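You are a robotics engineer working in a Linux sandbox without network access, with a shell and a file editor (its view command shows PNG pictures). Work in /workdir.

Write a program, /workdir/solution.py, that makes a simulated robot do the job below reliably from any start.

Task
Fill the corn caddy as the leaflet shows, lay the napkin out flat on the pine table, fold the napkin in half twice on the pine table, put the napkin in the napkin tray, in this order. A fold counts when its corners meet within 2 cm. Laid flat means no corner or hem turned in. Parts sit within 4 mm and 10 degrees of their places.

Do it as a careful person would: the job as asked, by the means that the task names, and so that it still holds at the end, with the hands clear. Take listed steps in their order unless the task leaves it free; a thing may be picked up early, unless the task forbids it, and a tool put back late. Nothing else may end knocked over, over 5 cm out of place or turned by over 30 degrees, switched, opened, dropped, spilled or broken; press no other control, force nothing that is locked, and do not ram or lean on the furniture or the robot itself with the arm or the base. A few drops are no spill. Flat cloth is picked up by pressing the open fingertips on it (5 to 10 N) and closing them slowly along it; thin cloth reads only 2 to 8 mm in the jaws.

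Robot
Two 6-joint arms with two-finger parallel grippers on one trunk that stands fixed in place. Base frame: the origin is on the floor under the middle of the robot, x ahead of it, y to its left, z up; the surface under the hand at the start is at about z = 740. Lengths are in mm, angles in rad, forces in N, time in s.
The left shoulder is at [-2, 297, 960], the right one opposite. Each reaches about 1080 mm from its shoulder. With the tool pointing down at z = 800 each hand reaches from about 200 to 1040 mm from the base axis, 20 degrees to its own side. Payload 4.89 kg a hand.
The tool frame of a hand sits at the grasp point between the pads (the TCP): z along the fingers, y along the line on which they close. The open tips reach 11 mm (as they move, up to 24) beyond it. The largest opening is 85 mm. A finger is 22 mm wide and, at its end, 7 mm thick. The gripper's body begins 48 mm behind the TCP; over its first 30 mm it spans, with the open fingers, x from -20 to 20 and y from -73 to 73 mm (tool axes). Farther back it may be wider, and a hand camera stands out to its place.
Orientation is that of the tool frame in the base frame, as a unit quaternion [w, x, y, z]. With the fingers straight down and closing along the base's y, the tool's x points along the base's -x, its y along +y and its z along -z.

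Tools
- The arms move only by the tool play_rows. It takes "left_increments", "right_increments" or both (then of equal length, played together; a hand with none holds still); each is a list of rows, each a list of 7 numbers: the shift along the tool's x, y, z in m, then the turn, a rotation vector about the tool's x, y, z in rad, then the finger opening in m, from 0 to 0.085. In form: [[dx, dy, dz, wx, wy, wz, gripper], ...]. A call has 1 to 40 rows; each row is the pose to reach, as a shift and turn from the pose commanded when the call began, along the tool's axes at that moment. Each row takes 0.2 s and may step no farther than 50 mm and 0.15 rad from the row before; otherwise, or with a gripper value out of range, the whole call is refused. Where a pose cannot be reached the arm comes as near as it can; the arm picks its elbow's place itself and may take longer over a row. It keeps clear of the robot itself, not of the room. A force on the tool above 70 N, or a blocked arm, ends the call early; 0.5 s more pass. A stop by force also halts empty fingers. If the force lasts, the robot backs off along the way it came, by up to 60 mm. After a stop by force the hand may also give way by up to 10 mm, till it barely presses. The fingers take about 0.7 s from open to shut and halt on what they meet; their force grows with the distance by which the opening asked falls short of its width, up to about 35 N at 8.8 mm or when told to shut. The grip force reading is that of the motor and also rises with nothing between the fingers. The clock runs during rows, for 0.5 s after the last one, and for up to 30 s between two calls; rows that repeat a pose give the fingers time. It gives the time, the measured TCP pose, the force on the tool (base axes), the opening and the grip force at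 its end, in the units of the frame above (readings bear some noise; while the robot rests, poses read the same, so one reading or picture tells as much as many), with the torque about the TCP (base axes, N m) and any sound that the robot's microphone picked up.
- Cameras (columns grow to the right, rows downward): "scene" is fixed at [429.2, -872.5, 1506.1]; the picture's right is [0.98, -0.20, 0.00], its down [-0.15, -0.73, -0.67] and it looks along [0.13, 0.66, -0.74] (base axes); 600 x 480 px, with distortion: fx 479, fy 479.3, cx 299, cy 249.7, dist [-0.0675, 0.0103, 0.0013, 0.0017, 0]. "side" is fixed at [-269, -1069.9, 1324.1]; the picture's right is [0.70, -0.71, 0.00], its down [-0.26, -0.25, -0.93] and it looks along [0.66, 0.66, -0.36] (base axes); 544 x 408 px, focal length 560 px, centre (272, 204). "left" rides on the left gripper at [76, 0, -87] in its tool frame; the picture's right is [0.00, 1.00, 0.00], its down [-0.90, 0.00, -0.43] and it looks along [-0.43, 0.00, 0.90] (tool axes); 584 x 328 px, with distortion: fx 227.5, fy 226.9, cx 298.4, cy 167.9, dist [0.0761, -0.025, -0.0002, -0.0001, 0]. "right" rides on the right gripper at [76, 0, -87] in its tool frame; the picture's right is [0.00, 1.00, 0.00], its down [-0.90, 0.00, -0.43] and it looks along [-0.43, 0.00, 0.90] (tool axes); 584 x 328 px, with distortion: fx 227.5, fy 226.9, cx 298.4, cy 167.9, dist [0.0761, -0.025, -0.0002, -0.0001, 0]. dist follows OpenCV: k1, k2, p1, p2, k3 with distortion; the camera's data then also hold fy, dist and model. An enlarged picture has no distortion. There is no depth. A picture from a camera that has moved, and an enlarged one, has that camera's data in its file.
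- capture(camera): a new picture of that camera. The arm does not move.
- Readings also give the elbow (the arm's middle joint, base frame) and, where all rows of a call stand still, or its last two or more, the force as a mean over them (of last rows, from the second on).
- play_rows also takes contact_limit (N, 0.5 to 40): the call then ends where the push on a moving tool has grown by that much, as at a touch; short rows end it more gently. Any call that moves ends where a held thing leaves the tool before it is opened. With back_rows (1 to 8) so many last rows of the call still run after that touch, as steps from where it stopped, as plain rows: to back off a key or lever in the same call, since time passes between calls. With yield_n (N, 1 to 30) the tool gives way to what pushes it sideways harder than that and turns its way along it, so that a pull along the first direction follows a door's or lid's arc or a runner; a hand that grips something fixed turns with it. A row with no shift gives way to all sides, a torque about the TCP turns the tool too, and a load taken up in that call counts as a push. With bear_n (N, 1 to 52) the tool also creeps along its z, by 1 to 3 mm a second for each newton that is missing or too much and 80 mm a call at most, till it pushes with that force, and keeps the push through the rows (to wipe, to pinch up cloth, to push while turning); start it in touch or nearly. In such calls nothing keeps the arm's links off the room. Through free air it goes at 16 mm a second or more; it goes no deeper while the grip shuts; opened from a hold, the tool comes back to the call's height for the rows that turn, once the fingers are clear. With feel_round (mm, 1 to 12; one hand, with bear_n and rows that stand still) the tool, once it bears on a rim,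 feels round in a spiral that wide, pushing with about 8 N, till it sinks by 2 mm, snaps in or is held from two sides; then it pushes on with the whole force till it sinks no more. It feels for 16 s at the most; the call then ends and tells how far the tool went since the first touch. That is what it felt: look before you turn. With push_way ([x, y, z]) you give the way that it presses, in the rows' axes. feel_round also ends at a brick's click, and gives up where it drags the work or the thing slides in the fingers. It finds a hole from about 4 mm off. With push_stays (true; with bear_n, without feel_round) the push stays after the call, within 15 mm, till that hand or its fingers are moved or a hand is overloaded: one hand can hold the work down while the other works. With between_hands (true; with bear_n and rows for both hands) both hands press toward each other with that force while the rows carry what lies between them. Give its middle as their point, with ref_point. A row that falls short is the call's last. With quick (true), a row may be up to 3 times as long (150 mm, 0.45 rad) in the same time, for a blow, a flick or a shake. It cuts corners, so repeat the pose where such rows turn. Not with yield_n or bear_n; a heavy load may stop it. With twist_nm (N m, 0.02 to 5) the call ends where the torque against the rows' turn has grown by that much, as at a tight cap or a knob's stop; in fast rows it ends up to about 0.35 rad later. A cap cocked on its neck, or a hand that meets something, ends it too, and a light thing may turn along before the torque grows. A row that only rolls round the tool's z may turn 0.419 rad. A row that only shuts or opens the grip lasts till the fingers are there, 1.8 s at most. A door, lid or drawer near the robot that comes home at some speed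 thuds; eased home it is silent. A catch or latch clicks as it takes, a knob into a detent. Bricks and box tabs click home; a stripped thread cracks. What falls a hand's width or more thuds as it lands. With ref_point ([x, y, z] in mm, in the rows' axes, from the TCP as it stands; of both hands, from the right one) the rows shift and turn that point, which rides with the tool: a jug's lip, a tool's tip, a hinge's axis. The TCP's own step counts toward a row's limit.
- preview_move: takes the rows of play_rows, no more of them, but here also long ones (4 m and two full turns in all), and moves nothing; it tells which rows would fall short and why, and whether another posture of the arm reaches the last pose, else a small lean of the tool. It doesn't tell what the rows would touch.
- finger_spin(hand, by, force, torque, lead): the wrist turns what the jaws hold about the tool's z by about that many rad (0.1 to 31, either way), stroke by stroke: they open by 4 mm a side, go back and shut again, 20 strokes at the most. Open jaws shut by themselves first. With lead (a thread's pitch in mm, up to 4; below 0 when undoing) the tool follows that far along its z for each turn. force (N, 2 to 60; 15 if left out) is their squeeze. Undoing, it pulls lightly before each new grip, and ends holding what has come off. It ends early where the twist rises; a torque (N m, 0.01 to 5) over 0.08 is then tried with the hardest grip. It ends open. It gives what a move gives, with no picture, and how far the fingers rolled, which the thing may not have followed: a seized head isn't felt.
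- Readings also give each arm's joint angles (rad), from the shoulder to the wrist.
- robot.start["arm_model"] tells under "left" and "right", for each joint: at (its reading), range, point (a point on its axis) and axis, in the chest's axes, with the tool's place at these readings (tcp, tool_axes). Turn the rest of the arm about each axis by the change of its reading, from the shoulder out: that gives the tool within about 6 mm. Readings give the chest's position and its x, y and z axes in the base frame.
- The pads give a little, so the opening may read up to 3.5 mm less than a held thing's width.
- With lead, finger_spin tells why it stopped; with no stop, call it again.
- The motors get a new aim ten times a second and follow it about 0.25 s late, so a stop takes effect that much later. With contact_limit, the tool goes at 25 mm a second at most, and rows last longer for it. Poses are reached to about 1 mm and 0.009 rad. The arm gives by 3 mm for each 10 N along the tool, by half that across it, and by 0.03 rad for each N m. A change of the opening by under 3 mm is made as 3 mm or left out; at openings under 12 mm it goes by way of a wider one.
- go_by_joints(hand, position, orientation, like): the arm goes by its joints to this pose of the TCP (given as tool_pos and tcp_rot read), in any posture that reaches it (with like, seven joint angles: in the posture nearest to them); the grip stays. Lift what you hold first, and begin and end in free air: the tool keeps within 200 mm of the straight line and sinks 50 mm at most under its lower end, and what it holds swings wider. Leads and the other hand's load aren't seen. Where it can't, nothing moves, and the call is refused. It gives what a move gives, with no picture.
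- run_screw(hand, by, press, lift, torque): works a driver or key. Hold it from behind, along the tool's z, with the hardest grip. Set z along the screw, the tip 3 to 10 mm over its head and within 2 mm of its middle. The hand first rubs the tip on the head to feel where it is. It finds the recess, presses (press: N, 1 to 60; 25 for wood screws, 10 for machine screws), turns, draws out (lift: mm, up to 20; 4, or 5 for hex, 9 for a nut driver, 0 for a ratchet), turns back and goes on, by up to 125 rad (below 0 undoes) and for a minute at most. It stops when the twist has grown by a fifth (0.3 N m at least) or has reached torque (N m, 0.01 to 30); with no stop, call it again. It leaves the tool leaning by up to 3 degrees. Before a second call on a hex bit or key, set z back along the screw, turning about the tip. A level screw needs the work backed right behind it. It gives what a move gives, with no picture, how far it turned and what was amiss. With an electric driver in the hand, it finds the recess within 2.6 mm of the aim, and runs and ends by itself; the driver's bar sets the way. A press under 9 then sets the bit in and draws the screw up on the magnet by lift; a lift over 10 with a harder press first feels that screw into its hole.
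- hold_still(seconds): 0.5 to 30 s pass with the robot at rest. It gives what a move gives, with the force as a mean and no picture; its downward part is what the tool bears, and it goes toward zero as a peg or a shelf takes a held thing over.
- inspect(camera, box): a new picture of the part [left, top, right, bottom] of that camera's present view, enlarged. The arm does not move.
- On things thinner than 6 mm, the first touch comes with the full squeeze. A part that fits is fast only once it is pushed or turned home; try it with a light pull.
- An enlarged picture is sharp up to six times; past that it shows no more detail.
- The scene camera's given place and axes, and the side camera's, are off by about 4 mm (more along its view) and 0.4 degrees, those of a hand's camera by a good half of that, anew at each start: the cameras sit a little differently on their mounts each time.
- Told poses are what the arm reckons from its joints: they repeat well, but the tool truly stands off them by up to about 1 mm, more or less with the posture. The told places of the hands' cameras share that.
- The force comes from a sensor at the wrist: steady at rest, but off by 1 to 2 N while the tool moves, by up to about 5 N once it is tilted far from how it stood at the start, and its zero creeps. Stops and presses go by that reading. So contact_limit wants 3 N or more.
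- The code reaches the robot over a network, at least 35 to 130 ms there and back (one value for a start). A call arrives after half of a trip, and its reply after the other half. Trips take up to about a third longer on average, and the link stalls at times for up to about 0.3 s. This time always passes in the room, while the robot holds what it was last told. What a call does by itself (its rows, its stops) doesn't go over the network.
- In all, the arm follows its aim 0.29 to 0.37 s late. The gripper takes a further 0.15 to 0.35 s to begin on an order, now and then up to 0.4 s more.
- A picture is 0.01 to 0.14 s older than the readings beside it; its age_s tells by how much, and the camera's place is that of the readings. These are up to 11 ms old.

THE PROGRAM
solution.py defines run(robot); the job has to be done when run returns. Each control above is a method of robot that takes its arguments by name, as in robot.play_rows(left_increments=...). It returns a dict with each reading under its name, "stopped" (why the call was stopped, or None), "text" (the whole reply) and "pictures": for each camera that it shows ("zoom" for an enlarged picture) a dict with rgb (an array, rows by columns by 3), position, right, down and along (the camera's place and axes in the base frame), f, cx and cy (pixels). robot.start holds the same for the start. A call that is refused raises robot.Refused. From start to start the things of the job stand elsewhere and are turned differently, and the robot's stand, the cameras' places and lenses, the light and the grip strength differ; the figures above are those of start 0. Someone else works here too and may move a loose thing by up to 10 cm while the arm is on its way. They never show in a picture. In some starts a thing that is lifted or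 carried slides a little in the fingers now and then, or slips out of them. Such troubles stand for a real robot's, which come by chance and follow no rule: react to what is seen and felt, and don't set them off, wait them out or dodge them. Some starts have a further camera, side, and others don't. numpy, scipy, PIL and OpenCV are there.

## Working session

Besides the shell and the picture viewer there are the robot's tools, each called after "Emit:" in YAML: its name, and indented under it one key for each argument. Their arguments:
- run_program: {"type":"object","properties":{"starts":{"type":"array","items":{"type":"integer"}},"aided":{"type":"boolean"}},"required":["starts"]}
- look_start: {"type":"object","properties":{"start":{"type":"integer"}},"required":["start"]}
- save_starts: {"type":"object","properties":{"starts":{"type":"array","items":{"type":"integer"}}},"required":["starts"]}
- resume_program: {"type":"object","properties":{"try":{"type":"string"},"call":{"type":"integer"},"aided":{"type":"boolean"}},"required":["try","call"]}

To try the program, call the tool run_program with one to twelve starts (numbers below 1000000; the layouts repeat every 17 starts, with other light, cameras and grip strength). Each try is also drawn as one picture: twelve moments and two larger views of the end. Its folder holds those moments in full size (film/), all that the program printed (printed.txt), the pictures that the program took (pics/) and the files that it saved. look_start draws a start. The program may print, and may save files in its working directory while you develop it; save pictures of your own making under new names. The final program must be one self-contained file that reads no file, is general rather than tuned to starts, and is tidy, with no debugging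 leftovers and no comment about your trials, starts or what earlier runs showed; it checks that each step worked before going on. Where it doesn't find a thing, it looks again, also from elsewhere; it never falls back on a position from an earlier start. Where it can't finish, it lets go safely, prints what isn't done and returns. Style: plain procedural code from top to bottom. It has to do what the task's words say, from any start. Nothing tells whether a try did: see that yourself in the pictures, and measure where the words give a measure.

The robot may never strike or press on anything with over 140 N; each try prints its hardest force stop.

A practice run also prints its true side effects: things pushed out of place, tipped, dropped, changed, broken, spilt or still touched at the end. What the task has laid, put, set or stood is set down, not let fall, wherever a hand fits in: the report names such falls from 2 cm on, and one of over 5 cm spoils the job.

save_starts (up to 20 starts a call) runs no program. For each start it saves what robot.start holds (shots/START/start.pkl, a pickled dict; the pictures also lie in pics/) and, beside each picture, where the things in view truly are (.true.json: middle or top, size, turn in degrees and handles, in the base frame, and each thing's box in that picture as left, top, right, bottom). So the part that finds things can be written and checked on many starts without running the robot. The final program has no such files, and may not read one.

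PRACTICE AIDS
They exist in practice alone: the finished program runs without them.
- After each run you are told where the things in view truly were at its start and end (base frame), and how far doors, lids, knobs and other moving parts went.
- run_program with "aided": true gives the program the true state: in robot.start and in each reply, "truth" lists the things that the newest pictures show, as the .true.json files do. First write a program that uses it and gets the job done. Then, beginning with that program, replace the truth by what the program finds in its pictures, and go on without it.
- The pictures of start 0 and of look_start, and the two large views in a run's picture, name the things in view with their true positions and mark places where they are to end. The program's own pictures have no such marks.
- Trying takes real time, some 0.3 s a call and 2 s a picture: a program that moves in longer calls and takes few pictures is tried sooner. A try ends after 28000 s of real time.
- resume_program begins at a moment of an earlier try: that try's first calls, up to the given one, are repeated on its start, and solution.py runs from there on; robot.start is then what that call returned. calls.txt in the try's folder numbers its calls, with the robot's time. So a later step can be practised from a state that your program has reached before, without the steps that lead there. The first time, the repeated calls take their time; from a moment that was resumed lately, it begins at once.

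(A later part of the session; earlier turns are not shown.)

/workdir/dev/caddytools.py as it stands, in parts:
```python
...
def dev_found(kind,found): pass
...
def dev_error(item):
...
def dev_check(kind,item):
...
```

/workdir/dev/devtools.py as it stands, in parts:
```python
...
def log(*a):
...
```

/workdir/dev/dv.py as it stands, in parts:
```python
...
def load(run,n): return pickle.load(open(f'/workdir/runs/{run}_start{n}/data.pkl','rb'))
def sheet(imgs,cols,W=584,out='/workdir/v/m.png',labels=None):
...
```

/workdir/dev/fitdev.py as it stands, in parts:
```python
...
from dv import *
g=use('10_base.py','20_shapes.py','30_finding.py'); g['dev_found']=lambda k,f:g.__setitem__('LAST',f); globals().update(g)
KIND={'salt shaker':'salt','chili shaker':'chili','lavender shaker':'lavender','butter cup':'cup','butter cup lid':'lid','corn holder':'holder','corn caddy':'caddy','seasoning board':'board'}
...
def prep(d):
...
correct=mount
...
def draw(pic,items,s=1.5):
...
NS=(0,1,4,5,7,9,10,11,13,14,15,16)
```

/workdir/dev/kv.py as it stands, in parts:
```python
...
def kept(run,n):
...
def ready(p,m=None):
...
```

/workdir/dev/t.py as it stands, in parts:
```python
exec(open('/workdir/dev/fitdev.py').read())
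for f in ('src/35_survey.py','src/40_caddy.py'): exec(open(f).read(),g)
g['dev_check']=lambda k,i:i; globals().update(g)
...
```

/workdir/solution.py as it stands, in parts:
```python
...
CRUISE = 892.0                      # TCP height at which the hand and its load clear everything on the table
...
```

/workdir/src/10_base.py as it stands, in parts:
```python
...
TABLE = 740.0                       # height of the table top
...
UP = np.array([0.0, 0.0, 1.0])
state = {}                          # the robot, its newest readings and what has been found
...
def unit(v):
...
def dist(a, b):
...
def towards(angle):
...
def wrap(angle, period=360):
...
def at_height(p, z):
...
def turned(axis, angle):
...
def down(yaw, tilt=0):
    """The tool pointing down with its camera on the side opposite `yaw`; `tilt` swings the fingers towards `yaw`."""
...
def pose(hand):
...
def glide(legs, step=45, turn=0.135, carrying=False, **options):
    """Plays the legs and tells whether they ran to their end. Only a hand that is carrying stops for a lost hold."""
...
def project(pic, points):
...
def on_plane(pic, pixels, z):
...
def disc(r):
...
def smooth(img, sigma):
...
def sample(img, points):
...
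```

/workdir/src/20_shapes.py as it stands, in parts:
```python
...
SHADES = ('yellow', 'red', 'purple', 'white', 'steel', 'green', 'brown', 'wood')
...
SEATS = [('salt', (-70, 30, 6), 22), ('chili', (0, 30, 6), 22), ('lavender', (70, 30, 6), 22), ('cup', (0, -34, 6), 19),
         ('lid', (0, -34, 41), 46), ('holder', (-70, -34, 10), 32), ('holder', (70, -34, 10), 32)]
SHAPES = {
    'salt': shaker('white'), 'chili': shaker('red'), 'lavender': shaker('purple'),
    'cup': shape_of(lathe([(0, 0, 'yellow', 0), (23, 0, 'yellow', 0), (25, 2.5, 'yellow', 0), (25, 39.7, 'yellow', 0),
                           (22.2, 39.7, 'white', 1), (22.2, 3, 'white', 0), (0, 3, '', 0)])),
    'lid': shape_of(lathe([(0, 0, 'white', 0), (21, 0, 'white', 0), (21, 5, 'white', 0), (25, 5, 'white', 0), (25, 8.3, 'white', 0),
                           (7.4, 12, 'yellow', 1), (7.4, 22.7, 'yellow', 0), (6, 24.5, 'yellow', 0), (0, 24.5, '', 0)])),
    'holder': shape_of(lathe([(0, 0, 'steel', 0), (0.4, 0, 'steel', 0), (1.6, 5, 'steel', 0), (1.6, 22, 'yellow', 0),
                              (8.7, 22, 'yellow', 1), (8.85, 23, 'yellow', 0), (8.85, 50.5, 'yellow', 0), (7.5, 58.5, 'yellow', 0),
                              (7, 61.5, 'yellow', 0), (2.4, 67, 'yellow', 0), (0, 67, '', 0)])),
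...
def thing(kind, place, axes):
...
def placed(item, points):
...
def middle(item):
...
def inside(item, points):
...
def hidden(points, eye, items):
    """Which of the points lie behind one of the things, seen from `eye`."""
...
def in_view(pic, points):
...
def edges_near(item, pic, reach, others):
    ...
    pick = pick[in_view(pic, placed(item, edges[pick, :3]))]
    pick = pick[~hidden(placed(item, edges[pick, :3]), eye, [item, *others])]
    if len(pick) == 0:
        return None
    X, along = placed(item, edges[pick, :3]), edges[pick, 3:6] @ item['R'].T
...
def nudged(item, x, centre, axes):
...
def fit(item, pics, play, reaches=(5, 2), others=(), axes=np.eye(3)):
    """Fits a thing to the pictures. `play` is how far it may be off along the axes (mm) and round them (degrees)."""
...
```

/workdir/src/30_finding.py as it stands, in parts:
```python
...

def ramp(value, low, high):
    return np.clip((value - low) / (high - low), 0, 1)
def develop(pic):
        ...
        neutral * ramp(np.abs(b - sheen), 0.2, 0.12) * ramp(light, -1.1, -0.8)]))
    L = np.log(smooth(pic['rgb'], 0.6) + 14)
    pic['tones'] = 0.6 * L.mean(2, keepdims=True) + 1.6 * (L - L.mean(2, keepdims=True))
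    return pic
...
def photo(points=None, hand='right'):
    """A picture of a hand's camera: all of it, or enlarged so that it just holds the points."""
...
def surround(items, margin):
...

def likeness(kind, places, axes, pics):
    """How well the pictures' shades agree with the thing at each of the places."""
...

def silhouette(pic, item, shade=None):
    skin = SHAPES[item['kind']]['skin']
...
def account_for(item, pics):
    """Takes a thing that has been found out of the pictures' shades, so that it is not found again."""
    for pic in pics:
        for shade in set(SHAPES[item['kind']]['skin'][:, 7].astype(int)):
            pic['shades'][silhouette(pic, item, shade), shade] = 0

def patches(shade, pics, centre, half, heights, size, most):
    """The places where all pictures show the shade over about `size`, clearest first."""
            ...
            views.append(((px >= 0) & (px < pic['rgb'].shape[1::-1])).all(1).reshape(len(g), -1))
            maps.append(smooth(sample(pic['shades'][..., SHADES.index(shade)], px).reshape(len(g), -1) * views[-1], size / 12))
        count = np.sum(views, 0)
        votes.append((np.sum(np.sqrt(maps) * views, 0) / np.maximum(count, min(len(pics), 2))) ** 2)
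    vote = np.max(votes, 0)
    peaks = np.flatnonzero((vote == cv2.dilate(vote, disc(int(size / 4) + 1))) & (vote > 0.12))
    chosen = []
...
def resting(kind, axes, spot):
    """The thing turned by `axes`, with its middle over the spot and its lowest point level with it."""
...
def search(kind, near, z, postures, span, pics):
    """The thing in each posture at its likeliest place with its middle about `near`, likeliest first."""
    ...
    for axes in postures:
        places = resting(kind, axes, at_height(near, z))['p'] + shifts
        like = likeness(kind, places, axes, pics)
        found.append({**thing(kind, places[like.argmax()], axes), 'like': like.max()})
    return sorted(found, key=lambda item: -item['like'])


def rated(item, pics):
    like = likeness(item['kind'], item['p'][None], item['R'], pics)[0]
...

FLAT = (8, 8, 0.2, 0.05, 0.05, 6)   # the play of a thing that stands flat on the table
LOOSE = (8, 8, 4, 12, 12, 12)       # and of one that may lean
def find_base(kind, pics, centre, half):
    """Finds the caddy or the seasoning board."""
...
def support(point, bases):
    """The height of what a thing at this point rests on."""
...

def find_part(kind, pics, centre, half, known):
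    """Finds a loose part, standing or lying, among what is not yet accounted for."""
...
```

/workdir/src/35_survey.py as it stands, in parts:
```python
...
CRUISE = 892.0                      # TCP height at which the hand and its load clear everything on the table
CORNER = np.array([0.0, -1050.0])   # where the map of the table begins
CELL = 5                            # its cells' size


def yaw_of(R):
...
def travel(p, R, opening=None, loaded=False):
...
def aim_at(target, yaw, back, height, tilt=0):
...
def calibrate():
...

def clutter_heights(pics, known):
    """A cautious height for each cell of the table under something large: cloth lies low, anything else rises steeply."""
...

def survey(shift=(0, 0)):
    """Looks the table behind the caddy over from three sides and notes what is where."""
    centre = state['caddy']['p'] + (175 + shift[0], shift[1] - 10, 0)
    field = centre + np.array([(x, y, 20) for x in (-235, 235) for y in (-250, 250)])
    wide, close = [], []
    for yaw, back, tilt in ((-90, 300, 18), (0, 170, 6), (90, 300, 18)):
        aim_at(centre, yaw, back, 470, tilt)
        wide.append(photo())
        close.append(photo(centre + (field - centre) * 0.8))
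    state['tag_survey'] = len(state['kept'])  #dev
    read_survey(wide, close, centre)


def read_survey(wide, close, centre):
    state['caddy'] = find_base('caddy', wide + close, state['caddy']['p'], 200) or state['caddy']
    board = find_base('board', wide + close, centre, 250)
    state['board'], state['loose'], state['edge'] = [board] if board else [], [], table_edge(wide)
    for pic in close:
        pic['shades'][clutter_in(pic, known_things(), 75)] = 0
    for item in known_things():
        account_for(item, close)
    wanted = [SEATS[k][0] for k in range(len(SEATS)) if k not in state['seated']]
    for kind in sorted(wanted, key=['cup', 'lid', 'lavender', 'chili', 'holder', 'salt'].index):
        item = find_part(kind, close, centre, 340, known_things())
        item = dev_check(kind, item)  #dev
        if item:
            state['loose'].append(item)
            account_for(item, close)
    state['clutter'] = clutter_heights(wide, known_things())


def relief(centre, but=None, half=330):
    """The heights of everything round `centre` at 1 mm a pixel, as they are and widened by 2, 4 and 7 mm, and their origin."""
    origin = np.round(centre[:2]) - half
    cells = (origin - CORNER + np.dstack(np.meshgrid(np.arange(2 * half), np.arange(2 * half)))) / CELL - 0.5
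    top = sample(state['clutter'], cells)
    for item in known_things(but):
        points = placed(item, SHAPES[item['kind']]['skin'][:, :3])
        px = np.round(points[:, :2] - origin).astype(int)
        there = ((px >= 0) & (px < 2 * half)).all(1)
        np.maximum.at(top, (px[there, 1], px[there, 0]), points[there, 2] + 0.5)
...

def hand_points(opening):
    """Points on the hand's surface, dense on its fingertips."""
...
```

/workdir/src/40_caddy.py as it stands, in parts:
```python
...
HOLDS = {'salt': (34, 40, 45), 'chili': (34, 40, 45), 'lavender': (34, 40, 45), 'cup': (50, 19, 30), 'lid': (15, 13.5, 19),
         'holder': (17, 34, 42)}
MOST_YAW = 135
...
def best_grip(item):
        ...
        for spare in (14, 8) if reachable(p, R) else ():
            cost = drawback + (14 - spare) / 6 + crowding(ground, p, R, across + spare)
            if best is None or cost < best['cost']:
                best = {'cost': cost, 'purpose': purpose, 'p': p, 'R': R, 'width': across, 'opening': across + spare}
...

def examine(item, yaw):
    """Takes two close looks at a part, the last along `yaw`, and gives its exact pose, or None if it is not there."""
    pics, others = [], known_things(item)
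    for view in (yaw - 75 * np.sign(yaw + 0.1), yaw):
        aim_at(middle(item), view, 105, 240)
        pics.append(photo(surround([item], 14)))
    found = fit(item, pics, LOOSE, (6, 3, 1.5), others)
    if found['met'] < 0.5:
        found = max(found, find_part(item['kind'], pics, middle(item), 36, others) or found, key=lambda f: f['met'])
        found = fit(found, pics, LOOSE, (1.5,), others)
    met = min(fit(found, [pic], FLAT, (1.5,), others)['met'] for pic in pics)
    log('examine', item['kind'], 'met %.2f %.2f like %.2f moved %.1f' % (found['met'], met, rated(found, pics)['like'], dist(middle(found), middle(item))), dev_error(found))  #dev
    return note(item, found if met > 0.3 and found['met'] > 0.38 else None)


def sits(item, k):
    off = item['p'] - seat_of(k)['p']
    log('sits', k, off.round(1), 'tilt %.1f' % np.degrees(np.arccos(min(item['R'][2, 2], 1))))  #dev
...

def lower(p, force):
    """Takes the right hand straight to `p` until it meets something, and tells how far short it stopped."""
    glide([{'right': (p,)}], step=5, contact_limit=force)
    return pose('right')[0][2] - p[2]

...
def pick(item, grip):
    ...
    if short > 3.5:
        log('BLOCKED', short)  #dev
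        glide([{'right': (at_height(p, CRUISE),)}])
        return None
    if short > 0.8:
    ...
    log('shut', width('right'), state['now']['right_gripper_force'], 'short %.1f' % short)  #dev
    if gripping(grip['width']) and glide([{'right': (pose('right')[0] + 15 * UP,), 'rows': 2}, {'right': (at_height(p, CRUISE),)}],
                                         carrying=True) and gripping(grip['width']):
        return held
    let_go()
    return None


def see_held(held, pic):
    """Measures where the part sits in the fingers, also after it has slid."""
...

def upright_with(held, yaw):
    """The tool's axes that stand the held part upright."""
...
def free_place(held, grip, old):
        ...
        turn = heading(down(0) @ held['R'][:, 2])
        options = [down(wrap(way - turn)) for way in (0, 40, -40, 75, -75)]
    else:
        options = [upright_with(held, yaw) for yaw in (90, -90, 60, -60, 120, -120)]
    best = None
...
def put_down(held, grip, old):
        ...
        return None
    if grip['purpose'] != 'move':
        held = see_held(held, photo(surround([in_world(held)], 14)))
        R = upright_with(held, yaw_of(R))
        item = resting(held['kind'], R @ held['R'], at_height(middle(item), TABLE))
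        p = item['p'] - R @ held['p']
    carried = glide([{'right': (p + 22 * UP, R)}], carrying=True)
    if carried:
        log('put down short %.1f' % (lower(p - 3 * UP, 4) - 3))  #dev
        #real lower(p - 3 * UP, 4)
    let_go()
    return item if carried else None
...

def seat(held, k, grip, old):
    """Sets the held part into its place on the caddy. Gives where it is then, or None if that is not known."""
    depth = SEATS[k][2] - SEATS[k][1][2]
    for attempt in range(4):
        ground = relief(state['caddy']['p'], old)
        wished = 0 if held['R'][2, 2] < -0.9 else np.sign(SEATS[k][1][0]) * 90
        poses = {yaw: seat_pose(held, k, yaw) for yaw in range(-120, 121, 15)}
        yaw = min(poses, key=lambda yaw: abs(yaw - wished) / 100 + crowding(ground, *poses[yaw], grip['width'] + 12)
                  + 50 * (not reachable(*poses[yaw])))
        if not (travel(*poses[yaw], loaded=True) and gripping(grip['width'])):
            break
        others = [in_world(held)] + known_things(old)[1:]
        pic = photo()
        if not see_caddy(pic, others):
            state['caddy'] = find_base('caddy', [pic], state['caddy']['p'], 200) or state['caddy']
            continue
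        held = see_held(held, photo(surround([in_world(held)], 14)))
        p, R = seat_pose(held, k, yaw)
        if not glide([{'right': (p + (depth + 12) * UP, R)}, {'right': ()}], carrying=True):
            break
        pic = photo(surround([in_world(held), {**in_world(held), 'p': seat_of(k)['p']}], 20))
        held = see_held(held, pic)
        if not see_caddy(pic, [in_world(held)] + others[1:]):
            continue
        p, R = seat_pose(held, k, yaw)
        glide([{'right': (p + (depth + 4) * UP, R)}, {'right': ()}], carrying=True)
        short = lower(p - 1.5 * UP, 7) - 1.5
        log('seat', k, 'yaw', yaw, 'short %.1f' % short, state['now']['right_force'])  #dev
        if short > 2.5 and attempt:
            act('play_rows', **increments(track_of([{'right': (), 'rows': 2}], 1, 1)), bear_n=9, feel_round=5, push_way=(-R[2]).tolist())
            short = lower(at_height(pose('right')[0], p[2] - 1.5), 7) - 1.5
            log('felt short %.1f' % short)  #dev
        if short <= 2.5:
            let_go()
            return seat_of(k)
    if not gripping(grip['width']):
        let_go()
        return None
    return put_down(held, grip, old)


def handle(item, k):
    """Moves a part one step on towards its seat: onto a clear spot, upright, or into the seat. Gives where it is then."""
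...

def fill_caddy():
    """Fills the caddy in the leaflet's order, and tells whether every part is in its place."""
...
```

```bash
cd /workdir && python3 - <<'E'
s=open('src/20_shapes.py').read()
s=s.replace("""[(0, 0, 'steel', 0), (0.4, 0, 'steel', 0), (1.6, 5, 'steel', 0), (1.6, 22, 'yellow', 0),
                              (8.7, 22, 'yellow', 1),""","""[(0, -0.3, 'steel', 0), (0.4, -0.3, 'steel', 0), (1.6, 5, 'steel', 0), (1.6, 22.2, 'yellow', 0),
                              (8.7, 22.2, 'yellow', 1),""")
s=s.replace("('lid', (0, -34, 41), 46)","('lid', (0, -34, 40), 46)")
s=s.replace("""    pick = pick[~hidden(placed(item, edges[pick, :3]), eye, [item, *others])]
    if len(pick) == 0:
""","""    own = pick[~hidden(placed(item, edges[pick, :3]), eye, [item])]
    pick = own[~hidden(placed(item, edges[own, :3]), eye, others)]
    if len(pick) <= len(own) / 4:
""")
open('src/20_shapes.py','w').write(s)

s=open('src/30_finding.py').read()
s=s.replace("""    L = np.log(smooth(pic['rgb'], 0.6) + 14)
""","""    pic['unexplained'] = pic['shades'].copy()
    L = np.log(smooth(pic['rgb'], 0.6) + 14)
""")
a=s.index('def likeness'); b=s.index('def silhouette')
s=s[:a]+'''def visible_spots(item, pic, others=()):
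    """The spots on the thing that the picture shows: their places, how squarely each is seen, and the shade it should have."""
    spots = SHAPES[item['kind']]['spots']
    points = placed(item, spots[:, :3])
    facing = ((spots[:, 3:6] @ item['R'].T) * unit(pic['position'] - points)).sum(1)
    use = (facing > 0.2) & in_view(pic, points) & ~hidden(points, pic['position'], [item, *others])
    return points[use], facing[use], spots[use, 7].astype(int)


def likeness(item, shifts, pics):
    """How well what is still unexplained in the pictures agrees with the thing after each of the shifts."""
    total, count = np.zeros(len(shifts)), 1e-6
    for pic in pics:
        points, facing, shade = visible_spots(item, pic)
        px = np.clip(np.round(project(pic, shifts[:, None] + points)).astype(int), 0, np.array(pic['rgb'].shape[1::-1]) - 1)
        total, count = total + pic['unexplained'][px[..., 1], px[..., 0], shade] @ facing, count + facing.sum()
    return total / count


'''+s[b:]
s=s.replace('''    """Takes a thing that has been found out of the pictures' shades, so that it is not found again."""''','''    """Marks a thing that has been found as explained, so that it is not found again."""''')
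s=s.replace("pic['shades'][silhouette(pic, item, shade), shade] = 0","pic['unexplained'][silhouette(pic, item, shade), shade] = 0")
s=s.replace("maps.append(smooth(sample(pic['shades'][...","maps.append(smooth(sample(pic['unexplained'][...")
s=s.replace("""        places = resting(kind, axes, at_height(near, z))['p'] + shifts
        like = likeness(kind, places, axes, pics)
        found.append({**thing(kind, places[like.argmax()], axes), 'like': like.max()})
""","""        item = resting(kind, axes, at_height(near, z))
        like = likeness(item, shifts, pics)
        found.append({**item, 'p': item['p'] + shifts[like.argmax()], 'like': like.max()})
""")
a=s.index('def rated'); b=s.index('FLAT =')
s=s[:a]+'''def rated(item, pics, others=()):
    """Adds how well the thing's colours agree with the pictures: all of them, and the one that marks it out."""
    _, facing, shade = map(np.concatenate, zip(*[visible_spots(item, pic, others) for pic in pics]))
    seen = np.vstack([sample(pic['shades'], project(pic, visible_spots(item, pic, others)[0])) for pic in pics])
    agree, vivid = seen[np.arange(len(shade)), shade], shade <= SHADES.index('purple')
    if item['kind'] == 'salt':
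        mark = 1 - seen[:, :3].max(1) @ facing / (facing.sum() + 1e-6)
    else:
        mark = agree[vivid] @ facing[vivid] / (facing[vivid].sum() + 1e-6)
    like = agree @ facing / (facing.sum() + 1e-6)
    return {**item, 'like': like, 'mark': mark, 'merit': item['met'] + 0.5 * like}


def believable(item, others):
    """Whether a fitted part shows its lines and its colour, and is neither sunk into something else nor out of bounds."""
    spots = SHAPES[item['kind']]['spots']
    core = placed(item, spots[:, :3] - 3 * spots[:, 3:6])
    sunk = np.any([core[:, 2] < TABLE - 2] + [inside(other, core) for other in others], 0).mean()
    item['sunk'] = sunk  #dev
    return (item['met'] > 0.36 and item['mark'] > (0.72 if item['kind'] in ('salt', 'holder') else 0.45) and sunk < 0.06
            and state['edge'] - 10 < middle(item)[0] < state['edge'] + DEPTH + 5)


'''+s[b:]
a=s.index('def find_part')
s=s[:a]+'''def postures_of(tilts, step):
    return [turned(UP, a) @ turned([0, 1, 0], tilt) for tilt in tilts for a in range(0, 360, step if tilt % 180 else 360)]


def best_of(rough, pics, known):
    found = [rated(fit(item, pics, LOOSE, (7, 4, 2), known), pics, known) for item in rough]
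    dev_found(rough and rough[0]['kind'], found)  #dev
    return max((item for item in found if believable(item, known)), key=lambda item: item['merit'], default=None)


def find_part(kind, pics, centre, half, known, guesses=()):
    """Finds a loose part among what is not yet accounted for: standing or lying, and failing that askew on something."""
    shade = {'salt': 'white', 'chili': 'red', 'lavender': 'purple', 'lid': 'white'}.get(kind, 'yellow')
    bases = [item for item in known if item['kind'] in ('caddy', 'board')]
    places = patches(shade, pics, centre, half, TABLE + np.array([9, 19, 30, 42, 54]), 18 if kind == 'holder' else 30, 6)
    if kind in ('salt', 'lid'):
        places += patches({'salt': 'steel', 'lid': 'yellow'}[kind], pics, centre, half, TABLE + np.array([25, 60, 72]), 20, 4)
    rough = []
    for near in places:
        found = search(kind, near, support(near, bases), postures_of({'holder': [90], 'lid': [0]}.get(kind, [0, 90]), 20), 16, pics)
        upright = [item for item in found[2:] if item['R'][2, 2] > 0.9]
        turned_round = [item for item in found if item['R'][:, 2] @ found[0]['R'][:, 2] < -0.9][:1]
        rough += found[:2] + upright + turned_round
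    enough = max([item['like'] for item in rough], default=0) * (0.3 if kind in ('salt', 'lid') else 0.6)
    best = best_of([*guesses, *[item for item in rough if item['like'] >= enough]], pics, known)
    if best and best['met'] > 0.48:
        return best
    rough = [best] if best else []
    for near in places[:2] + places[6:7]:
        found = [item for rise in (0, 12, 24, 38) for item in
                 search(kind, near, TABLE + rise, postures_of([0, 25, 50, 75, 100, 150, 180], 40), 20, pics)]
        rough += sorted(found, key=lambda item: -item['like'])[:6]
    return best_of(rough, pics, known)
'''
s=s.replace("""FLAT = (8""","""DEPTH = 495                         # the back of the table, from this far behind its edge, belongs to the standing leaflet
FLAT = (8""")
open('src/30_finding.py','w').write(s)

s=open('src/35_survey.py').read()
a=s.index('def clutter_heights'); b=s.index('def survey')
s=s[:a]+'''def covered_cells(pics, known):
    """The cells of the table where no picture shows bare pine or a known thing."""
    X, Y = np.meshgrid(np.arange(240), np.arange(350))
    cells = np.dstack([CORNER + (np.dstack([X, Y]) + 0.5) * CELL, np.full(X.shape, TABLE + 2)])
    covered = cells[..., 0] > state['edge'] + 15
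    for pic in pics:
        other = pic['shades'][..., SHADES.index('wood')] < 0.4
        for item in known:
            other &= ~silhouette(pic, item)
        seen = (unit(cells - pic['position']) @ pic['along'] > 0.58) & in_view(pic, cells.reshape(-1, 3)).reshape(X.shape)
        covered &= cv2.morphologyEx(np.uint8(sample(other, project(pic, cells)) | ~seen), cv2.MORPH_CLOSE, disc(2)) > 0
    return cv2.morphologyEx(np.uint8(covered), cv2.MORPH_OPEN, disc(2))


'''+s[b:]
a=s.index('def survey'); b=s.index('def hand_points')
s=s[:a]+'''def survey(shift=(0, 0)):
    """Looks the caddy and the table behind it over from three sides and notes what is where."""
    centre = state['caddy']['p'] + (165 + shift[0], shift[1] - 10, 0)
    field = centre + np.array([(x, y, 20) for x in (-195, 195) for y in (-200, 200)])
    wide, close = [], []
    for yaw, back, tilt in ((-90, 300, 18), (0, 170, 6), (90, 300, 18)):
        aim_at(centre, yaw, back, 470, tilt)
        wide.append(photo())
        close.append(photo(field))
    read_survey(wide, close, centre)


def read_survey(wide, close, centre):
    caddy = find_base('caddy', wide + close, state['caddy']['p'], 200, [seat_of(k) for k in state['seated']]) or state['caddy']
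    board = find_base('board', wide + close, centre, 250)
    state.update(caddy=caddy, board=[board] if board else [], loose=[])
    state['edge'] = state.get('edge') or table_edge(wide)
    covered = covered_cells(wide, known_things())
    cells = CORNER + (np.argwhere(cv2.morphologyEx(covered, cv2.MORPH_OPEN, disc(9)))[:, ::-1] + 0.5) * CELL
    for pic in close:
        pic['unexplained'][on_plane(pic, np.argwhere(pic['rgb'][..., 0] >= 0)[:, ::-1], TABLE + 20)[:, 0].reshape(pic['rgb'].shape[:2])
                           > state['edge'] + DEPTH + 15] = 0
    for item in known_things():
        account_for(item, close)
    open_seats = [k for k in range(len(SEATS)) if k not in state['seated']]
    for k in sorted(open_seats, key=lambda k: ['cup', 'lid', 'lavender', 'chili', 'holder', 'salt'].index(SEATS[k][0])):
        item = find_part(SEATS[k][0], close, centre, 340, known_things(), [seat_of(j) for j in open_seats if SEATS[j][0] == SEATS[k][0]])
        item = dev_check(SEATS[k][0], item)  #dev
        if item:
            state['loose'].append(item)
            account_for(item, close)
    state['covered'] = covered_cells(wide, known_things())


def relief(centre, but=None, half=330):
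    """The heights of everything round `centre` at 1 mm a pixel, as they are and widened by 2, 4 and 7 mm, and their origin."""
    origin = np.round(centre[:2]) - half
    places = origin + np.dstack(np.meshgrid(np.arange(2 * half), np.arange(2 * half)))
    top = np.float32(TABLE + np.maximum(8 * sample(state['covered'], (places - CORNER) / CELL - 0.5),
                                        np.minimum(2 * (places[..., 0] - state['edge'] - DEPTH), 280)))
    for item in known_things(but):
        points = placed(item, SHAPES[item['kind']]['skin'][:, :3])
        px = np.round(points[:, :2] - origin).astype(int)
        there = ((px >= 0) & (px < 2 * half)).all(1)
        np.maximum.at(top, (px[there, 1], px[there, 0]), points[there, 2] + 0.5)
    top = cv2.morphologyEx(top, cv2.MORPH_CLOSE, disc(5))
    return [top, *[cv2.dilate(top, disc(r)) for r in (2, 4, 7)]], origin


'''+s[b:]
open('src/35_survey.py','w').write(s)
E
```

```text
(no output)
```

```bash
cd /workdir && python3 - <<'E'
s=open('src/35_survey.py').read()
s=s.replace("200, [seat_of(k) for k in state['seated']]) or","200) or")
a=s.index("    covered = covered_cells(wide"); b=s.index("    for item in known_things():\n        account_for")
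s=s[:a]+"""    state['barred'] = cv2.morphologyEx(covered_cells(wide, known_things()), cv2.MORPH_OPEN, disc(9)) > 0
    state['barred'][:, int((state['edge'] + DEPTH) / CELL):] = True
"""+s[b:]
s=s.replace("""CORNER = np.array([0.0, -1050.0])   # where the map of the table begins
CELL = 5                            # its cells' size
""","")
s=s.replace("sample(state['covered'], (places - CORNER) / CELL - 0.5)","cell_at(state['covered'], places)")
open('src/35_survey.py','w').write(s)
s=open('src/30_finding.py').read()
s=s.replace("""def ramp(""","""CORNER = np.array([0.0, -1050.0])   # where the maps of the table begin
CELL = 5                            # their cells' size


def cell_at(cells, places):
    return sample(cells, (places - CORNER) / CELL - 0.5)


def ramp(""",1)
s=s.replace("    vote = np.max(votes, 0)\n","    vote = np.max(votes, 0) * (1 if size > 100 else ~cell_at(state['barred'], cells).reshape(len(g), -1))\n")
open('src/30_finding.py','w').write(s)
E
grep -n "CELL =\|CORNER =" src/*.py
cat > dev/t.py <<'E'
exec(open('/workdir/dev/fitdev.py').read())
for f in ('src/35_survey.py','src/40_caddy.py'): exec(open(f).read(),g)
g['dev_check']=lambda k,i:i; globals().update(g)
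store=pickle.load(open('dev/fit021.pkl','rb')); ims=[]
for n in ([int(a) for a in sys.argv[1:]] or NS):
    d=load('021',n); prep(d); c,items=store[n]
    for x in d: correct(x[1],c)
    state.update(caddy=items[0],seated=[],loose=[],edge=None); t0=time.time()
    read_survey([d[k][1] for k in (0,2,4)],[d[k][1] for k in (1,3,5)],items[0]['p']+[175,-10,0]); out=''
    for f in state['loose']:
        kind=f['kind']; t=min((i for i in items if i['kind']==kind),key=lambda i:dist(middle(i),middle(f))); ax=2
        e=dist(middle(t),middle(f)); a=np.degrees(np.arccos(min(1,t['R'][:,ax]@f['R'][:,ax])))
        out+=' %s %d/%d/%d'%(kind[:2],f['met']*100,f['mark']*100,f['sunk']*100)+('!%.0f,%.0f'%(e,a) if e>2.5 or a>6 else '')
    out+=' | '; t1=time.time()-t0
    state['loose']=[i for i in items if i['kind'] not in('caddy','board')]
    for it in state['loose']:
        b=best_grip(it)
        if b['cost']>4.1: out+=' %s %s %.1f y%d w%d,'%(it['kind'][:2],b['purpose'],b['cost'],yaw_of(b['R']),b['opening'])
    print(n,out,round(t1,1))
E
python3 dev/t.py 0 1 4 5 7 9 > /tmp/a.txt & python3 dev/t.py 10 11 13 14 15 16; wait; cat /tmp/a.txt
```

```text
src/30_finding.py:5:CORNER = np.array([0.0, -1050.0])   # where the maps of the table begin
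src/30_finding.py:6:CELL = 5                            # their cells' size
10  cu 59/93/0 li 92/87/0 la 70/91/0 ch 66/74/0 ho 78/98/0 ho 79/98/0 sa 74/100/0 |  ho move 5.5 y37 w31, 8.3
11  cu 69/86/0 li 90/66/0 ch 70/95/0 ho 77/97/0 ho 75/98/0 sa 66/100/0 |  ho move 10.0 y126 w31, 10.5
13  li 88/77/0 la 67/51/0 ch 69/95/0 ho 86/91/0 ho 81/98/0 sa 72/99/0 |  ho move 7.0 y-108 w80, 11.8
14  cu 55/83/0 li 84/83/0 ch 57/81/0 ho 75/99/0 ho 74/97/0 sa 62/84/0!195,0 |  ho move 4.6 y18 w31, 11.1
15  cu 54/81/0 li 78/76/0 la 67/87/0 ch 59/69/0 ho 61/99/0 ho 62/93/0 sa 55/100/0 |  ho move 4.5 y14 w31, 9.4
16  cu 59/85/3!3,4 li 90/89/0 la 72/59/0 ch 73/70/0 ho 80/98/0 ho 76/99/0 sa 66/99/0 |  ho erect 5.0 y95 w25, 8.5
0  cu 64/89/0 li 91/85/0 la 64/59/0 ch 61/70/0 ho 77/98/0 ho 70/98/0 sa 68/99/0 |  ho move 15.3 y129 w80, 8.9
1  cu 60/92/0 li 85/82/0 ch 59/95/0 ho 77/99/0 ho 77/99/0 sa 75/100/0 |  ho move 5.2 y123 w31, ho move 9.6 y1 w80, 9.1
4  cu 60/84/4!3,6 li 90/76/0 ch 67/97/0 ho 75/93/0 ho 73/94/0 sa 70/99/0 |  ho move 8.0 y6 w80, 9.6
5  cu 54/92/0 li 89/88/0 ch 67/69/0 ho 74/98/0 ho 69/99/0 sa 78/100/0 |  11.3
7  cu 57/87/0!3,2 li 82/79/0 ch 59/93/0 ho 70/99/0 ho 57/86/0 sa 63/99/0 |  ho move 11.2 y51 w25, 10.5
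9  cu 64/86/0 li 91/69/0 la 73/92/0 ch 69/98/0 ho 78/97/0 ho 72/97/0 sa 69/99/0 |  ho move 4.6 y125 w31, 8.4
```

```bash
cd /workdir && sed -i "s/item\['mark'\] > (0.72 if item\['kind'\] in ('salt', 'holder') else 0.45) and sunk < 0.06/item['mark'] > LEAST_MARK[item['kind']] and sunk < 0.1/" src/30_finding.py && python3 - <<'E'
s=open('/workdir/src/30_finding.py').read()
s=s.replace("def believable(","LEAST_MARK = {'salt': 0.9, 'chili': 0.35, 'lavender': 0.15, 'cup': 0.5, 'lid': 0.4, 'holder': 0.72}\n\n\ndef believable(")
open('/workdir/src/30_finding.py','w').write(s)
E
python3 dev/t.py 1 4 5 7 > /tmp/a.txt & python3 dev/t.py 11 13 14 ; wait; cat /tmp/a.txt
cat > dev/t4.py <<'E'
exec(open('/workdir/dev/kv.py').read())
g['log']=print
for n in (0,4):
  K=kept('022',n); idx=[i for i,p in enumerate(K[:-1]) if p['f']<230 and K[i+1]['clock']==p['clock'] and p['tool'][0][2]>1050]
  for j in range(0,len(idx)-2,3):
    I=idx[j:j+3]; t=K[I[0]]['clock']
    if n==4 and t>260: continue
    W=[ready(K[i]) for i in I]; C=[ready(K[i+1]) for i in I]
    c=[t for t in W[0]['truth'] if t['name']=='corn caddy'][0]
    seated=[] if t<30 else [0,1,2] if t<140 else [0,1,2,3] if n==4 else [0,1,2,3,4] if t<300 else [0,1,2,3,4,5]
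    state.update(caddy=thing('caddy',at_height(c['centre'],740),turned(UP,c['yaw'])),seated=seated,loose=[],edge=None if t<30 else state['edge']); state['truth']=W[0]['truth']+W[1]['truth']; t0=time.time()
    read_survey(W,C,state['caddy']['p']+[175,-10,0])
    print(n,round(t),' '.join('%s %d/%d/%d'%(f['kind'][:2],f['met']*100,f['mark']*100,f['sunk']*100) for f in state['loose']),round(time.time()-t0,1))
E
python3 dev/t4.py
```

```text
11  cu 69/86/0 li 90/66/0 la 60/30/0 ch 70/95/0 ho 77/97/0 ho 75/98/0 sa 66/100/0 |  ho move 10.0 y126 w31, 10.2
13  cu 57/84/9!4,5 li 88/77/0 la 67/51/0 ch 69/95/0 ho 86/91/0 ho 81/98/0 sa 72/99/0 |  ho move 7.0 y-108 w80, 9.0
14  cu 55/83/0 li 84/83/0 la 62/38/0 ch 57/81/0 ho 75/99/0 ho 74/97/0 sa 62/99/0 |  ho move 4.6 y18 w31, 9.8
1  cu 60/92/0 li 85/82/0 la 64/28/0 ch 59/95/0 ho 77/99/0 ho 77/99/0 sa 75/100/0 |  ho move 5.2 y123 w31, ho move 9.6 y1 w80, 9.7
4  cu 60/84/4!3,6 li 90/76/0 la 61/24/0 ch 67/97/0 ho 75/93/0 ho 73/94/0 sa 70/99/0 |  ho move 8.0 y6 w80, 8.6
5  cu 54/92/0 li 89/88/0 la 65/31/0 ch 67/69/0 ho 74/98/0 ho 69/99/0 sa 78/100/0 |  9.3
7  cu 57/87/0!3,2 li 82/79/0 la 59/19/0 ch 59/93/0 ho 70/99/0 ho 57/86/0 sa 63/99/0 |  ho move 11.2 y51 w25, 9.5
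0 15 cu 68/89/0 li 82/84/0 la 65/61/0 ch 64/73/0 ho 73/99/0 ho 70/97/0 sa 70/99/0 8.7
0 133 cu 76/90/0 li 83/83/0 ho 71/98/0 ho 69/99/0 5.9
DETECT holder None None
0 282 ho 71/99/0 7.0
DETECT holder None None
0 387  6.2
DETECT holder None None
0 403  5.6
DETECT holder None None
0 435  6.0
DETECT holder None None
0 446  6.3
DETECT holder None None
0 479  6.5
DETECT holder None None
0 490  4.6
DETECT holder None None
0 501  4.4
4 14 cu 59/85/3 li 88/73/0 la 61/24/0 ch 67/97/0 ho 73/91/0 ho 66/94/0 sa 75/99/0 7.4
4 216 li 86/80/0 ho 73/92/0 ho 68/93/0 5.7
4 228 li 87/78/0 ho 73/91/0 ho 68/93/0 5.3
4 239 li 85/66/0 ho 83/95/0 ho 73/92/0 4.7
DETECT holder (array([ 610., -438.,  745.]), np.float64(0.87), np.float64(0.96)) [610.0, -435.0, 749.0]
4 250 li 88/68/0 ho 87/98/0 ho 85/93/0 4.4
```

```bash
cd /workdir && cat > dev/t3.py <<'E'
exec(open('/workdir/dev/fitdev.py').read().replace("g=use('10_base.py','20_shapes.py','30_finding.py')","g=use('10_base.py','20_shapes.py'); exec(open('/workdir/src/30_finding.py').read().replace(\"    r, b, light =\",\"    pic['tint']=tint; r, b, light =\"),g)"))
store=pickle.load(open('dev/fit021.pkl','rb')); ims=[]
for n in (0,4,7,13,16):
    d=load('021',n); prep(d); c,items=store[n]
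    for x in d: correct(x[1],c)
    it=[i for i in items if i['kind']=='lavender'][0]; T=[]
    for k in (1,3,5):
        pts,f,sh=visible_spots(it,d[k][1]); T.append(sample(d[k][1]['tint'],project(d[k][1],pts[sh==2])))
    print(n,np.percentile(np.vstack(T),[20,50,80],axis=0).T.round(2).tolist())
    for it in (it,[i for i in items if i['kind']=='cup'][0]):
      for k in (1,5):
        q=project(d[k][1],middle(it))*4; ims.append(cv2.getRectSubPix(draw(d[k][1],[it],4),(300,300),(float(q[0]),float(q[1]))))
sheet(ims,8,220)
E
python3 dev/t3.py
```

```text
0 [[0.16, 0.27, 0.34], [0.3, 0.49, 0.68], [-1.69, -1.31, -0.96]]
4 [[0.09, 0.14, 0.21], [0.07, 0.2, 0.47], [-1.27, -0.95, -0.71]]
7 [[0.06, 0.09, 0.14], [0.13, 0.28, 0.4], [-1.0, -0.66, -0.46]]
13 [[0.24, 0.3, 0.34], [0.32, 0.5, 0.65], [-1.51, -1.32, -1.14]]
16 [[0.23, 0.28, 0.34], [0.31, 0.51, 0.7], [-1.66, -1.37, -1.22]]
```

View /workdir/v/m.png

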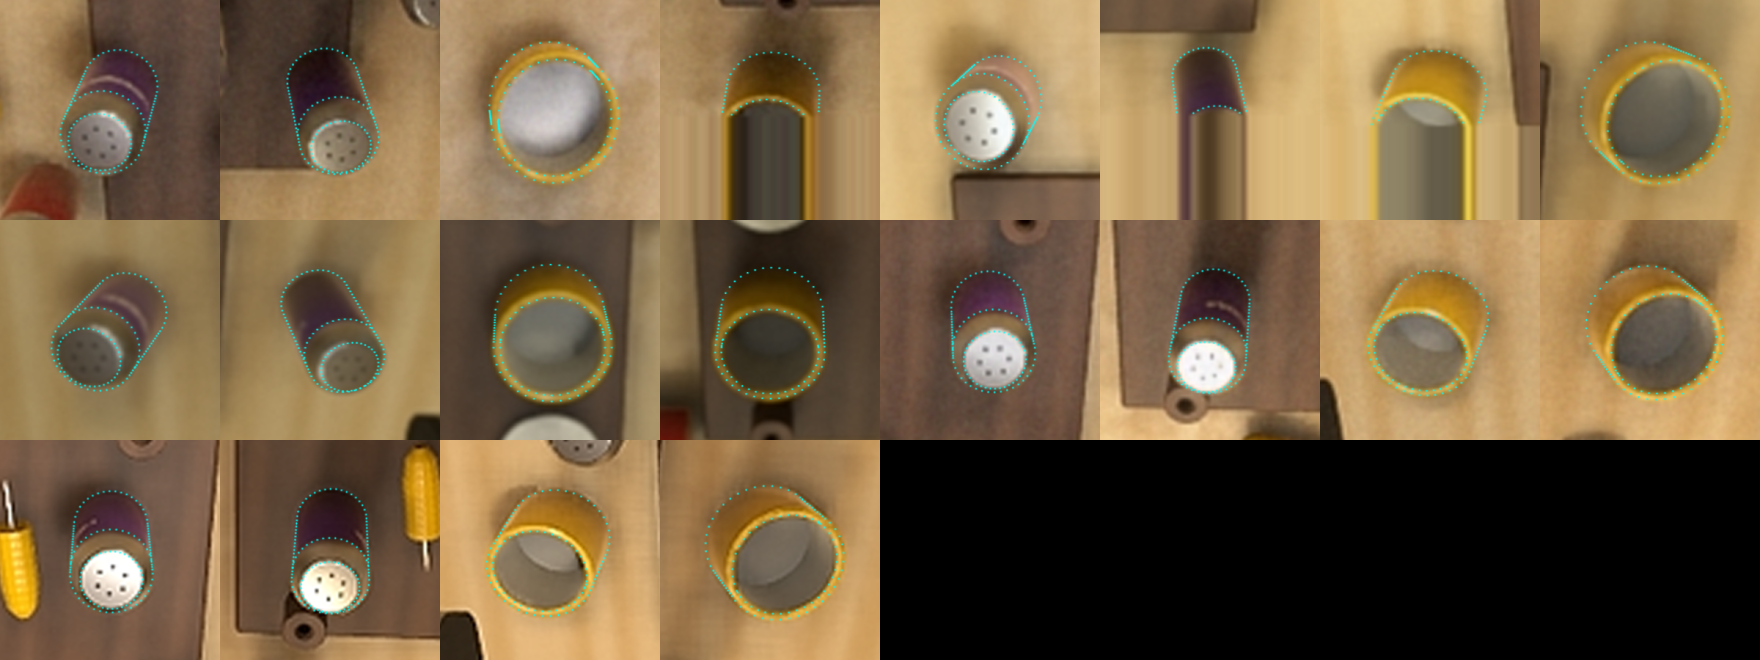

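```bash
cd /workdir && sed -i "s/and sunk < 0.1$/and sunk < 0.12/; s/'lavender': 0.15/'lavender': 0.12/" src/30_finding.py && python3 - <<'E'
s=open('/workdir/src/40_caddy.py').read()
s=s.replace("'holder': (17, 34, 42)}","'holder': (17.7, 34, 42)}")
s=s.replace("""            cost = drawback + (14 - spare) / 6 + crowding(ground, p, R, across + spare)
""","""            failed = sum(dist(p, q) < 5 and abs(R[:, 1] @ Q[:, 1]) > 0.98 for q, Q in state['failed'])
            cost = drawback + (14 - spare) / 6 + crowding(ground, p, R, across + spare) + 3 * failed
""")
a=s.index('def examine'); b=s.index('def sits')
s=s[:a]+'''def examine(item, yaw):
    """Takes two close looks at a part, the last along `yaw`, and gives its exact pose, or None if it is not there."""
    pics, others = [], known_things(item)
    for view in (yaw - 75 * np.sign(yaw + 0.1), yaw):
        aim_at(middle(item), view, 105, 240)
        pics.append(photo(surround([item], 14)))
    found = rated(fit(item, pics, LOOSE, (6, 3, 1.5), others), pics, others)
    if found['met'] < 0.55 or not believable(found, others):
        for other in others:
            account_for(other, pics)
        found = find_part(item['kind'], pics, middle(item), 36, others, [found])
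    met = found and min(fit(found, [pic], FLAT, (1.5,), others)['met'] for pic in pics)
    log('examine', item['kind'], found and 'met %.2f %.2f mark %.2f sunk %.2f moved %.1f ' % (found['met'], met, found['mark'], found['sunk'], dist(middle(found), middle(item))) + dev_error(found))  #dev
    return note(item, found if found and met > 0.33 and dist(middle(found), middle(item)) < 25 else None)


'''+s[b:]
s=s.replace("""def lower(p, force):
    \"\"\"Takes the right hand straight to `p` until it meets something, and tells how far short it stopped.\"\"\"
    glide([{'right': (p,)}], step=5, contact_limit=force)
""","""def lower(p, force, step=5):
    \"\"\"Takes the right hand straight to `p` until it meets something, and tells how far short it stopped.\"\"\"
    glide([{'right': (p,)}], step=step, contact_limit=force)
""")
s=s.replace("""        log('BLOCKED', short)  #dev
""","""        log('BLOCKED', short)  #dev
        state['failed'].append((p, R))
""")
s=s.replace("""    if gripping(grip['width']) and glide([{'right': (pose('right')[0] + 15 * UP,), 'rows': 2}, {'right': (at_height(p, CRUISE),)}],
                                         carrying=True) and gripping(grip['width']):
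        return held
    let_go()
""","""    lift = [{'right': (pose('right')[0] + 15 * UP,), 'rows': 2}, {'right': (at_height(p, CRUISE),)}]
    if gripping(grip['width']) and glide(lift, carrying=True) and gripping(grip['width']):
        return held
    state['failed'].append((p, R))
    let_go()
""")
a=s.index('def see_held'); b=s.index('def upright_with')
s=s[:a]+'''def see_held(held, pic, others=()):
    """Measures where the part sits in the fingers, also after it has slid. Gives None if it cannot be made out."""
    R, play = pic['tool'][1], (3, 0.7, 3, 1, 2.5, 1)
    item = in_world(held)
    found = fit(item, [pic], play, (4, 2, 1.5), others, R)
    if found['met'] < 0.62:
        slid = [nudged(item, np.array([x, 0, z, 0, turn, 0]), pic['tool'][0] + 14 * R[:, 2], R)
                for x in (-8, 0, 8) for z in (-8, 0, 8, 16) for turn in (-0.6, -0.3, 0, 0.3, 0.6)]
        slid = sorted(slid, key=lambda start: -fit(start, [pic], play, (6,), others, R)['met'])[:6]
        found = max([found] + [fit(start, [pic], np.multiply(play, 2), (6, 4, 3, 1.5), others, R) for start in slid], key=lambda f: f['met'])
    new = in_tool(found)
    log('held met %.2f' % found['met'], (new['p'] - held['p']).round(1), 'turn %.1f' % np.degrees(np.arcsin(np.cross(held['R'][:, 2], new['R'][:, 2])[1])), dev_error(found))  #dev
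    return new if found['met'] > 0.42 else None


def look_at_held(held, others=()):
    return see_held(held, photo(surround([in_world(held)], 14)), others)


'''+s[b:]
s=s.replace("""        options = [down(wrap(way - turn)) for way in (0, 40, -40, 75, -75)]
""","""        options = [down(wrap(way - turn)) for way in (0, 40, -40, 75, -75)]
        options = [turn_onto(R @ held['R'][:, 2], R @ held['R'][:, 2] * (1, 1, 0)) @ R for R in options]
""")
s=s.replace("""    if grip['purpose'] != 'move':
        held = see_held(held, photo(surround([in_world(held)], 14)))
        R = upright_with(held, yaw_of(R))
        item = resting(held['kind'], R @ held['R'], at_height(middle(item), TABLE))
        p = item['p'] - R @ held['p']
    carried = glide([{'right': (p + 22 * UP, R)}], carrying=True)
    if carried:
        log('put down short %.1f' % (lower(p - 3 * UP, 4) - 3))  #dev
        #real lower(p - 3 * UP, 4)
""","""    if grip['purpose'] != 'move':
        held = look_at_held(held) or held
        R = upright_with(held, yaw_of(R))
        item = resting(held['kind'], R @ held['R'], at_height(middle(item), TABLE))
        p = item['p'] - R @ held['p']
    carried = glide([{'right': (p + 24 * UP, R)}], carrying=True)
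    if carried:
        lower(p - 4 * UP, 4)
        log('put down short %.1f' % (pose('right')[0][2] - p[2]))  #dev
""")
a=s.index('def seat(held'); b=s.index('def handle')
s=s[:a]+'''def seat(held, k, grip, old):
    """Sets the held part into its place on the caddy. Gives where it is then, or None if that is not known."""
    depth = SEATS[k][2] - SEATS[k][1][2]
    for aside in (0, 0, 1.5, -1.5, 3, -3):
        ground = relief(state['caddy']['p'], old)
        wished = 0 if held['R'][2, 2] < -0.9 else np.sign(SEATS[k][1][0]) * 90
        poses = {yaw: seat_pose(held, k, yaw) for yaw in range(-120, 121, 15)}
        yaw = min(poses, key=lambda yaw: abs(yaw - wished) / 100 + crowding(ground, *poses[yaw], grip['width'] + 12)
                  + 50 * (not reachable(*poses[yaw])))
        if not (travel(*poses[yaw], loaded=True) and gripping(grip['width'])):
            break
        others = known_things(old)[1:]
        pic = photo()
        if not see_caddy(pic, [in_world(held)] + others):
            state['caddy'] = find_base('caddy', [pic], state['caddy']['p'], 200) or state['caddy']
            continue
        held = look_at_held(held) or held
        p, R = seat_pose(held, k, yaw)
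        if not glide([{'right': (p + (depth + 12) * UP, R)}, {'right': ()}], carrying=True):
            break
        pic = photo(surround([in_world(held), {**in_world(held), 'p': seat_of(k)['p']}], 20))
        again = see_held(held, pic) or held
        held = again if dist(again['p'], held['p']) > 2.5 else held
        if not see_caddy(pic, [in_world(held)] + others):
            continue
        p, R = seat_pose(held, k, yaw)
        p = p + aside * at_height(towards(yaw), 0)
        if not glide([{'right': (p + (depth + 3) * UP, R)}, {'right': ()}], carrying=True):
            break
        short = lower(p + (depth - 5) * UP, 5, 2) + depth - 5
        if short < depth - 3.5:
            short = lower(p - 1.5 * UP, 7, 4) - 1.5
        log('seat', k, 'yaw', yaw, 'short %.1f' % short, state['now']['right_force'])  #dev
        if not gripping(grip['width']):
            break
        if short < min(depth - 3.5, 9):
            held = look_at_held(held, known_things(old)) or held
            item = in_world(held)
            off = item['p'] - seat_of(k)['p']
            if dist(off[:2], 0) < 6 and off[2] < 3.5 and item['R'][2, 2] > np.cos(np.radians(12)):
                let_go()
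                return seat_of(k)
            if off[2] > 3.5 and short < 1:
                glide([{'right': (pose('right')[0] - min(off[2], 8) * UP,)}], step=2, contact_limit=7)
    if not gripping(grip['width']):
        let_go()
        return None
    return put_down(held, grip, old)


'''+s[b:]
s=s.replace("""            if off[2] > 3.5 and short < 1:
                glide([{'right': (pose('right')[0] - min(off[2], 8) * UP,)}], step=2, contact_limit=7)
""","")
a=s.index('def fill_caddy')
s=s[:a]+'''def check_seats():
    """Looks at the caddy from two sides and keeps only those parts on the list that are seen in their seats."""
    pics = []
    for yaw in (90, -90):
        aim_at(state['caddy']['p'], yaw, 150, 300, 5)
        pics.append(photo(surround([state['caddy'], *map(seat_of, state['seated'])], 25)))
    state['caddy'] = find_base('caddy', pics, state['caddy']['p'], 200) or state['caddy']
    things, seen = known_things(), []
    for k in state['seated']:
        others = [other for other in things if other['kind'] == 'caddy' or dist(other['p'], seat_of(k)['p']) > 1]
        item = rated(fit(seat_of(k), pics, (2, 2, 1, 3, 3, 3), (4, 2), others), pics, others)
        log('check', k, 'met %.2f mark %.2f' % (item['met'], item['mark']))  #dev
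        if believable(item, others) and sits(item, k):
            seen.append(k)
    state['seated'] = [k for k in seen if k != 4 or 3 in seen]
    return len(state['seated']) == len(SEATS)


def fill_caddy():
    """Fills the caddy in the leaflet's order, and tells whether every part is in its place."""
    state.update(seated=[], loose=[], board=[], failed=[])
    if not any(find_caddy() and calibrate() for attempt in range(4)):
        return False
    for attempt in range(3):
        survey()
        for step in ((0, 1, 2), (3,), (4,), (5, 6)):
            while any(k not in state['seated'] for k in step):
                if not fill_one([k for k in step if k not in state['seated']]):
                    return False
        if check_seats():
            return True
    return False
'''
open('/workdir/src/40_caddy.py','w').write(s)
E
sed -n '/^def handle/,/^def check_seats/p' src/40_caddy.py
```

```text
def handle(item, k):
    """Moves a part one step on towards its seat: onto a clear spot, upright, or into the seat. Gives where it is then."""
    grip = best_grip(item)
    log('grip', item['kind'], grip and (grip['purpose'], round(grip['cost'], 1), round(yaw_of(grip['R'])), grip['opening']))  #dev
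    held = grip and pick(item, grip)
    if not held:
        return item
    if grip['purpose'] == 'seat' or (grip['purpose'] == 'erect' and item['kind'] == 'holder'):
        return note(item, seat(held, k, grip, item))
    return note(item, put_down(held, grip, item))


def fill_one(seats):
    """Brings the part that is easiest to take into one of these seats, and tells whether it is seen to sit there."""
    item, misses = None, 0
    for attempt in range(14):
        if item is None:
            choices = [(best_grip(part), k, part) for k in seats for part in state['loose'] if part['kind'] == SEATS[k][0]]
            choices = [(grip['cost'], k, part) for grip, k, part in choices if grip]
            if not choices:
                survey([(0, 0), (0, -170), (0, 170), (-110, 0), (90, 0)][misses % 5])
                misses += 1
                continue
            _, k, item = min(choices, key=lambda choice: choice[0])
        grip = best_grip(item)
        at_seat = dist(item['p'], seat_of(k)['p']) < 5
        item = examine(item, 75 * np.sign(SEATS[k][1][0] + 1) if at_seat or not grip else np.clip(yaw_of(grip['R']), -110, 110))
        if item and sits(item, k):
            note(item, None)
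            state['seated'].append(k)
            return True
        item = item and handle(item, k)
        if item is None:
            survey()
    return False


def check_seats():
```

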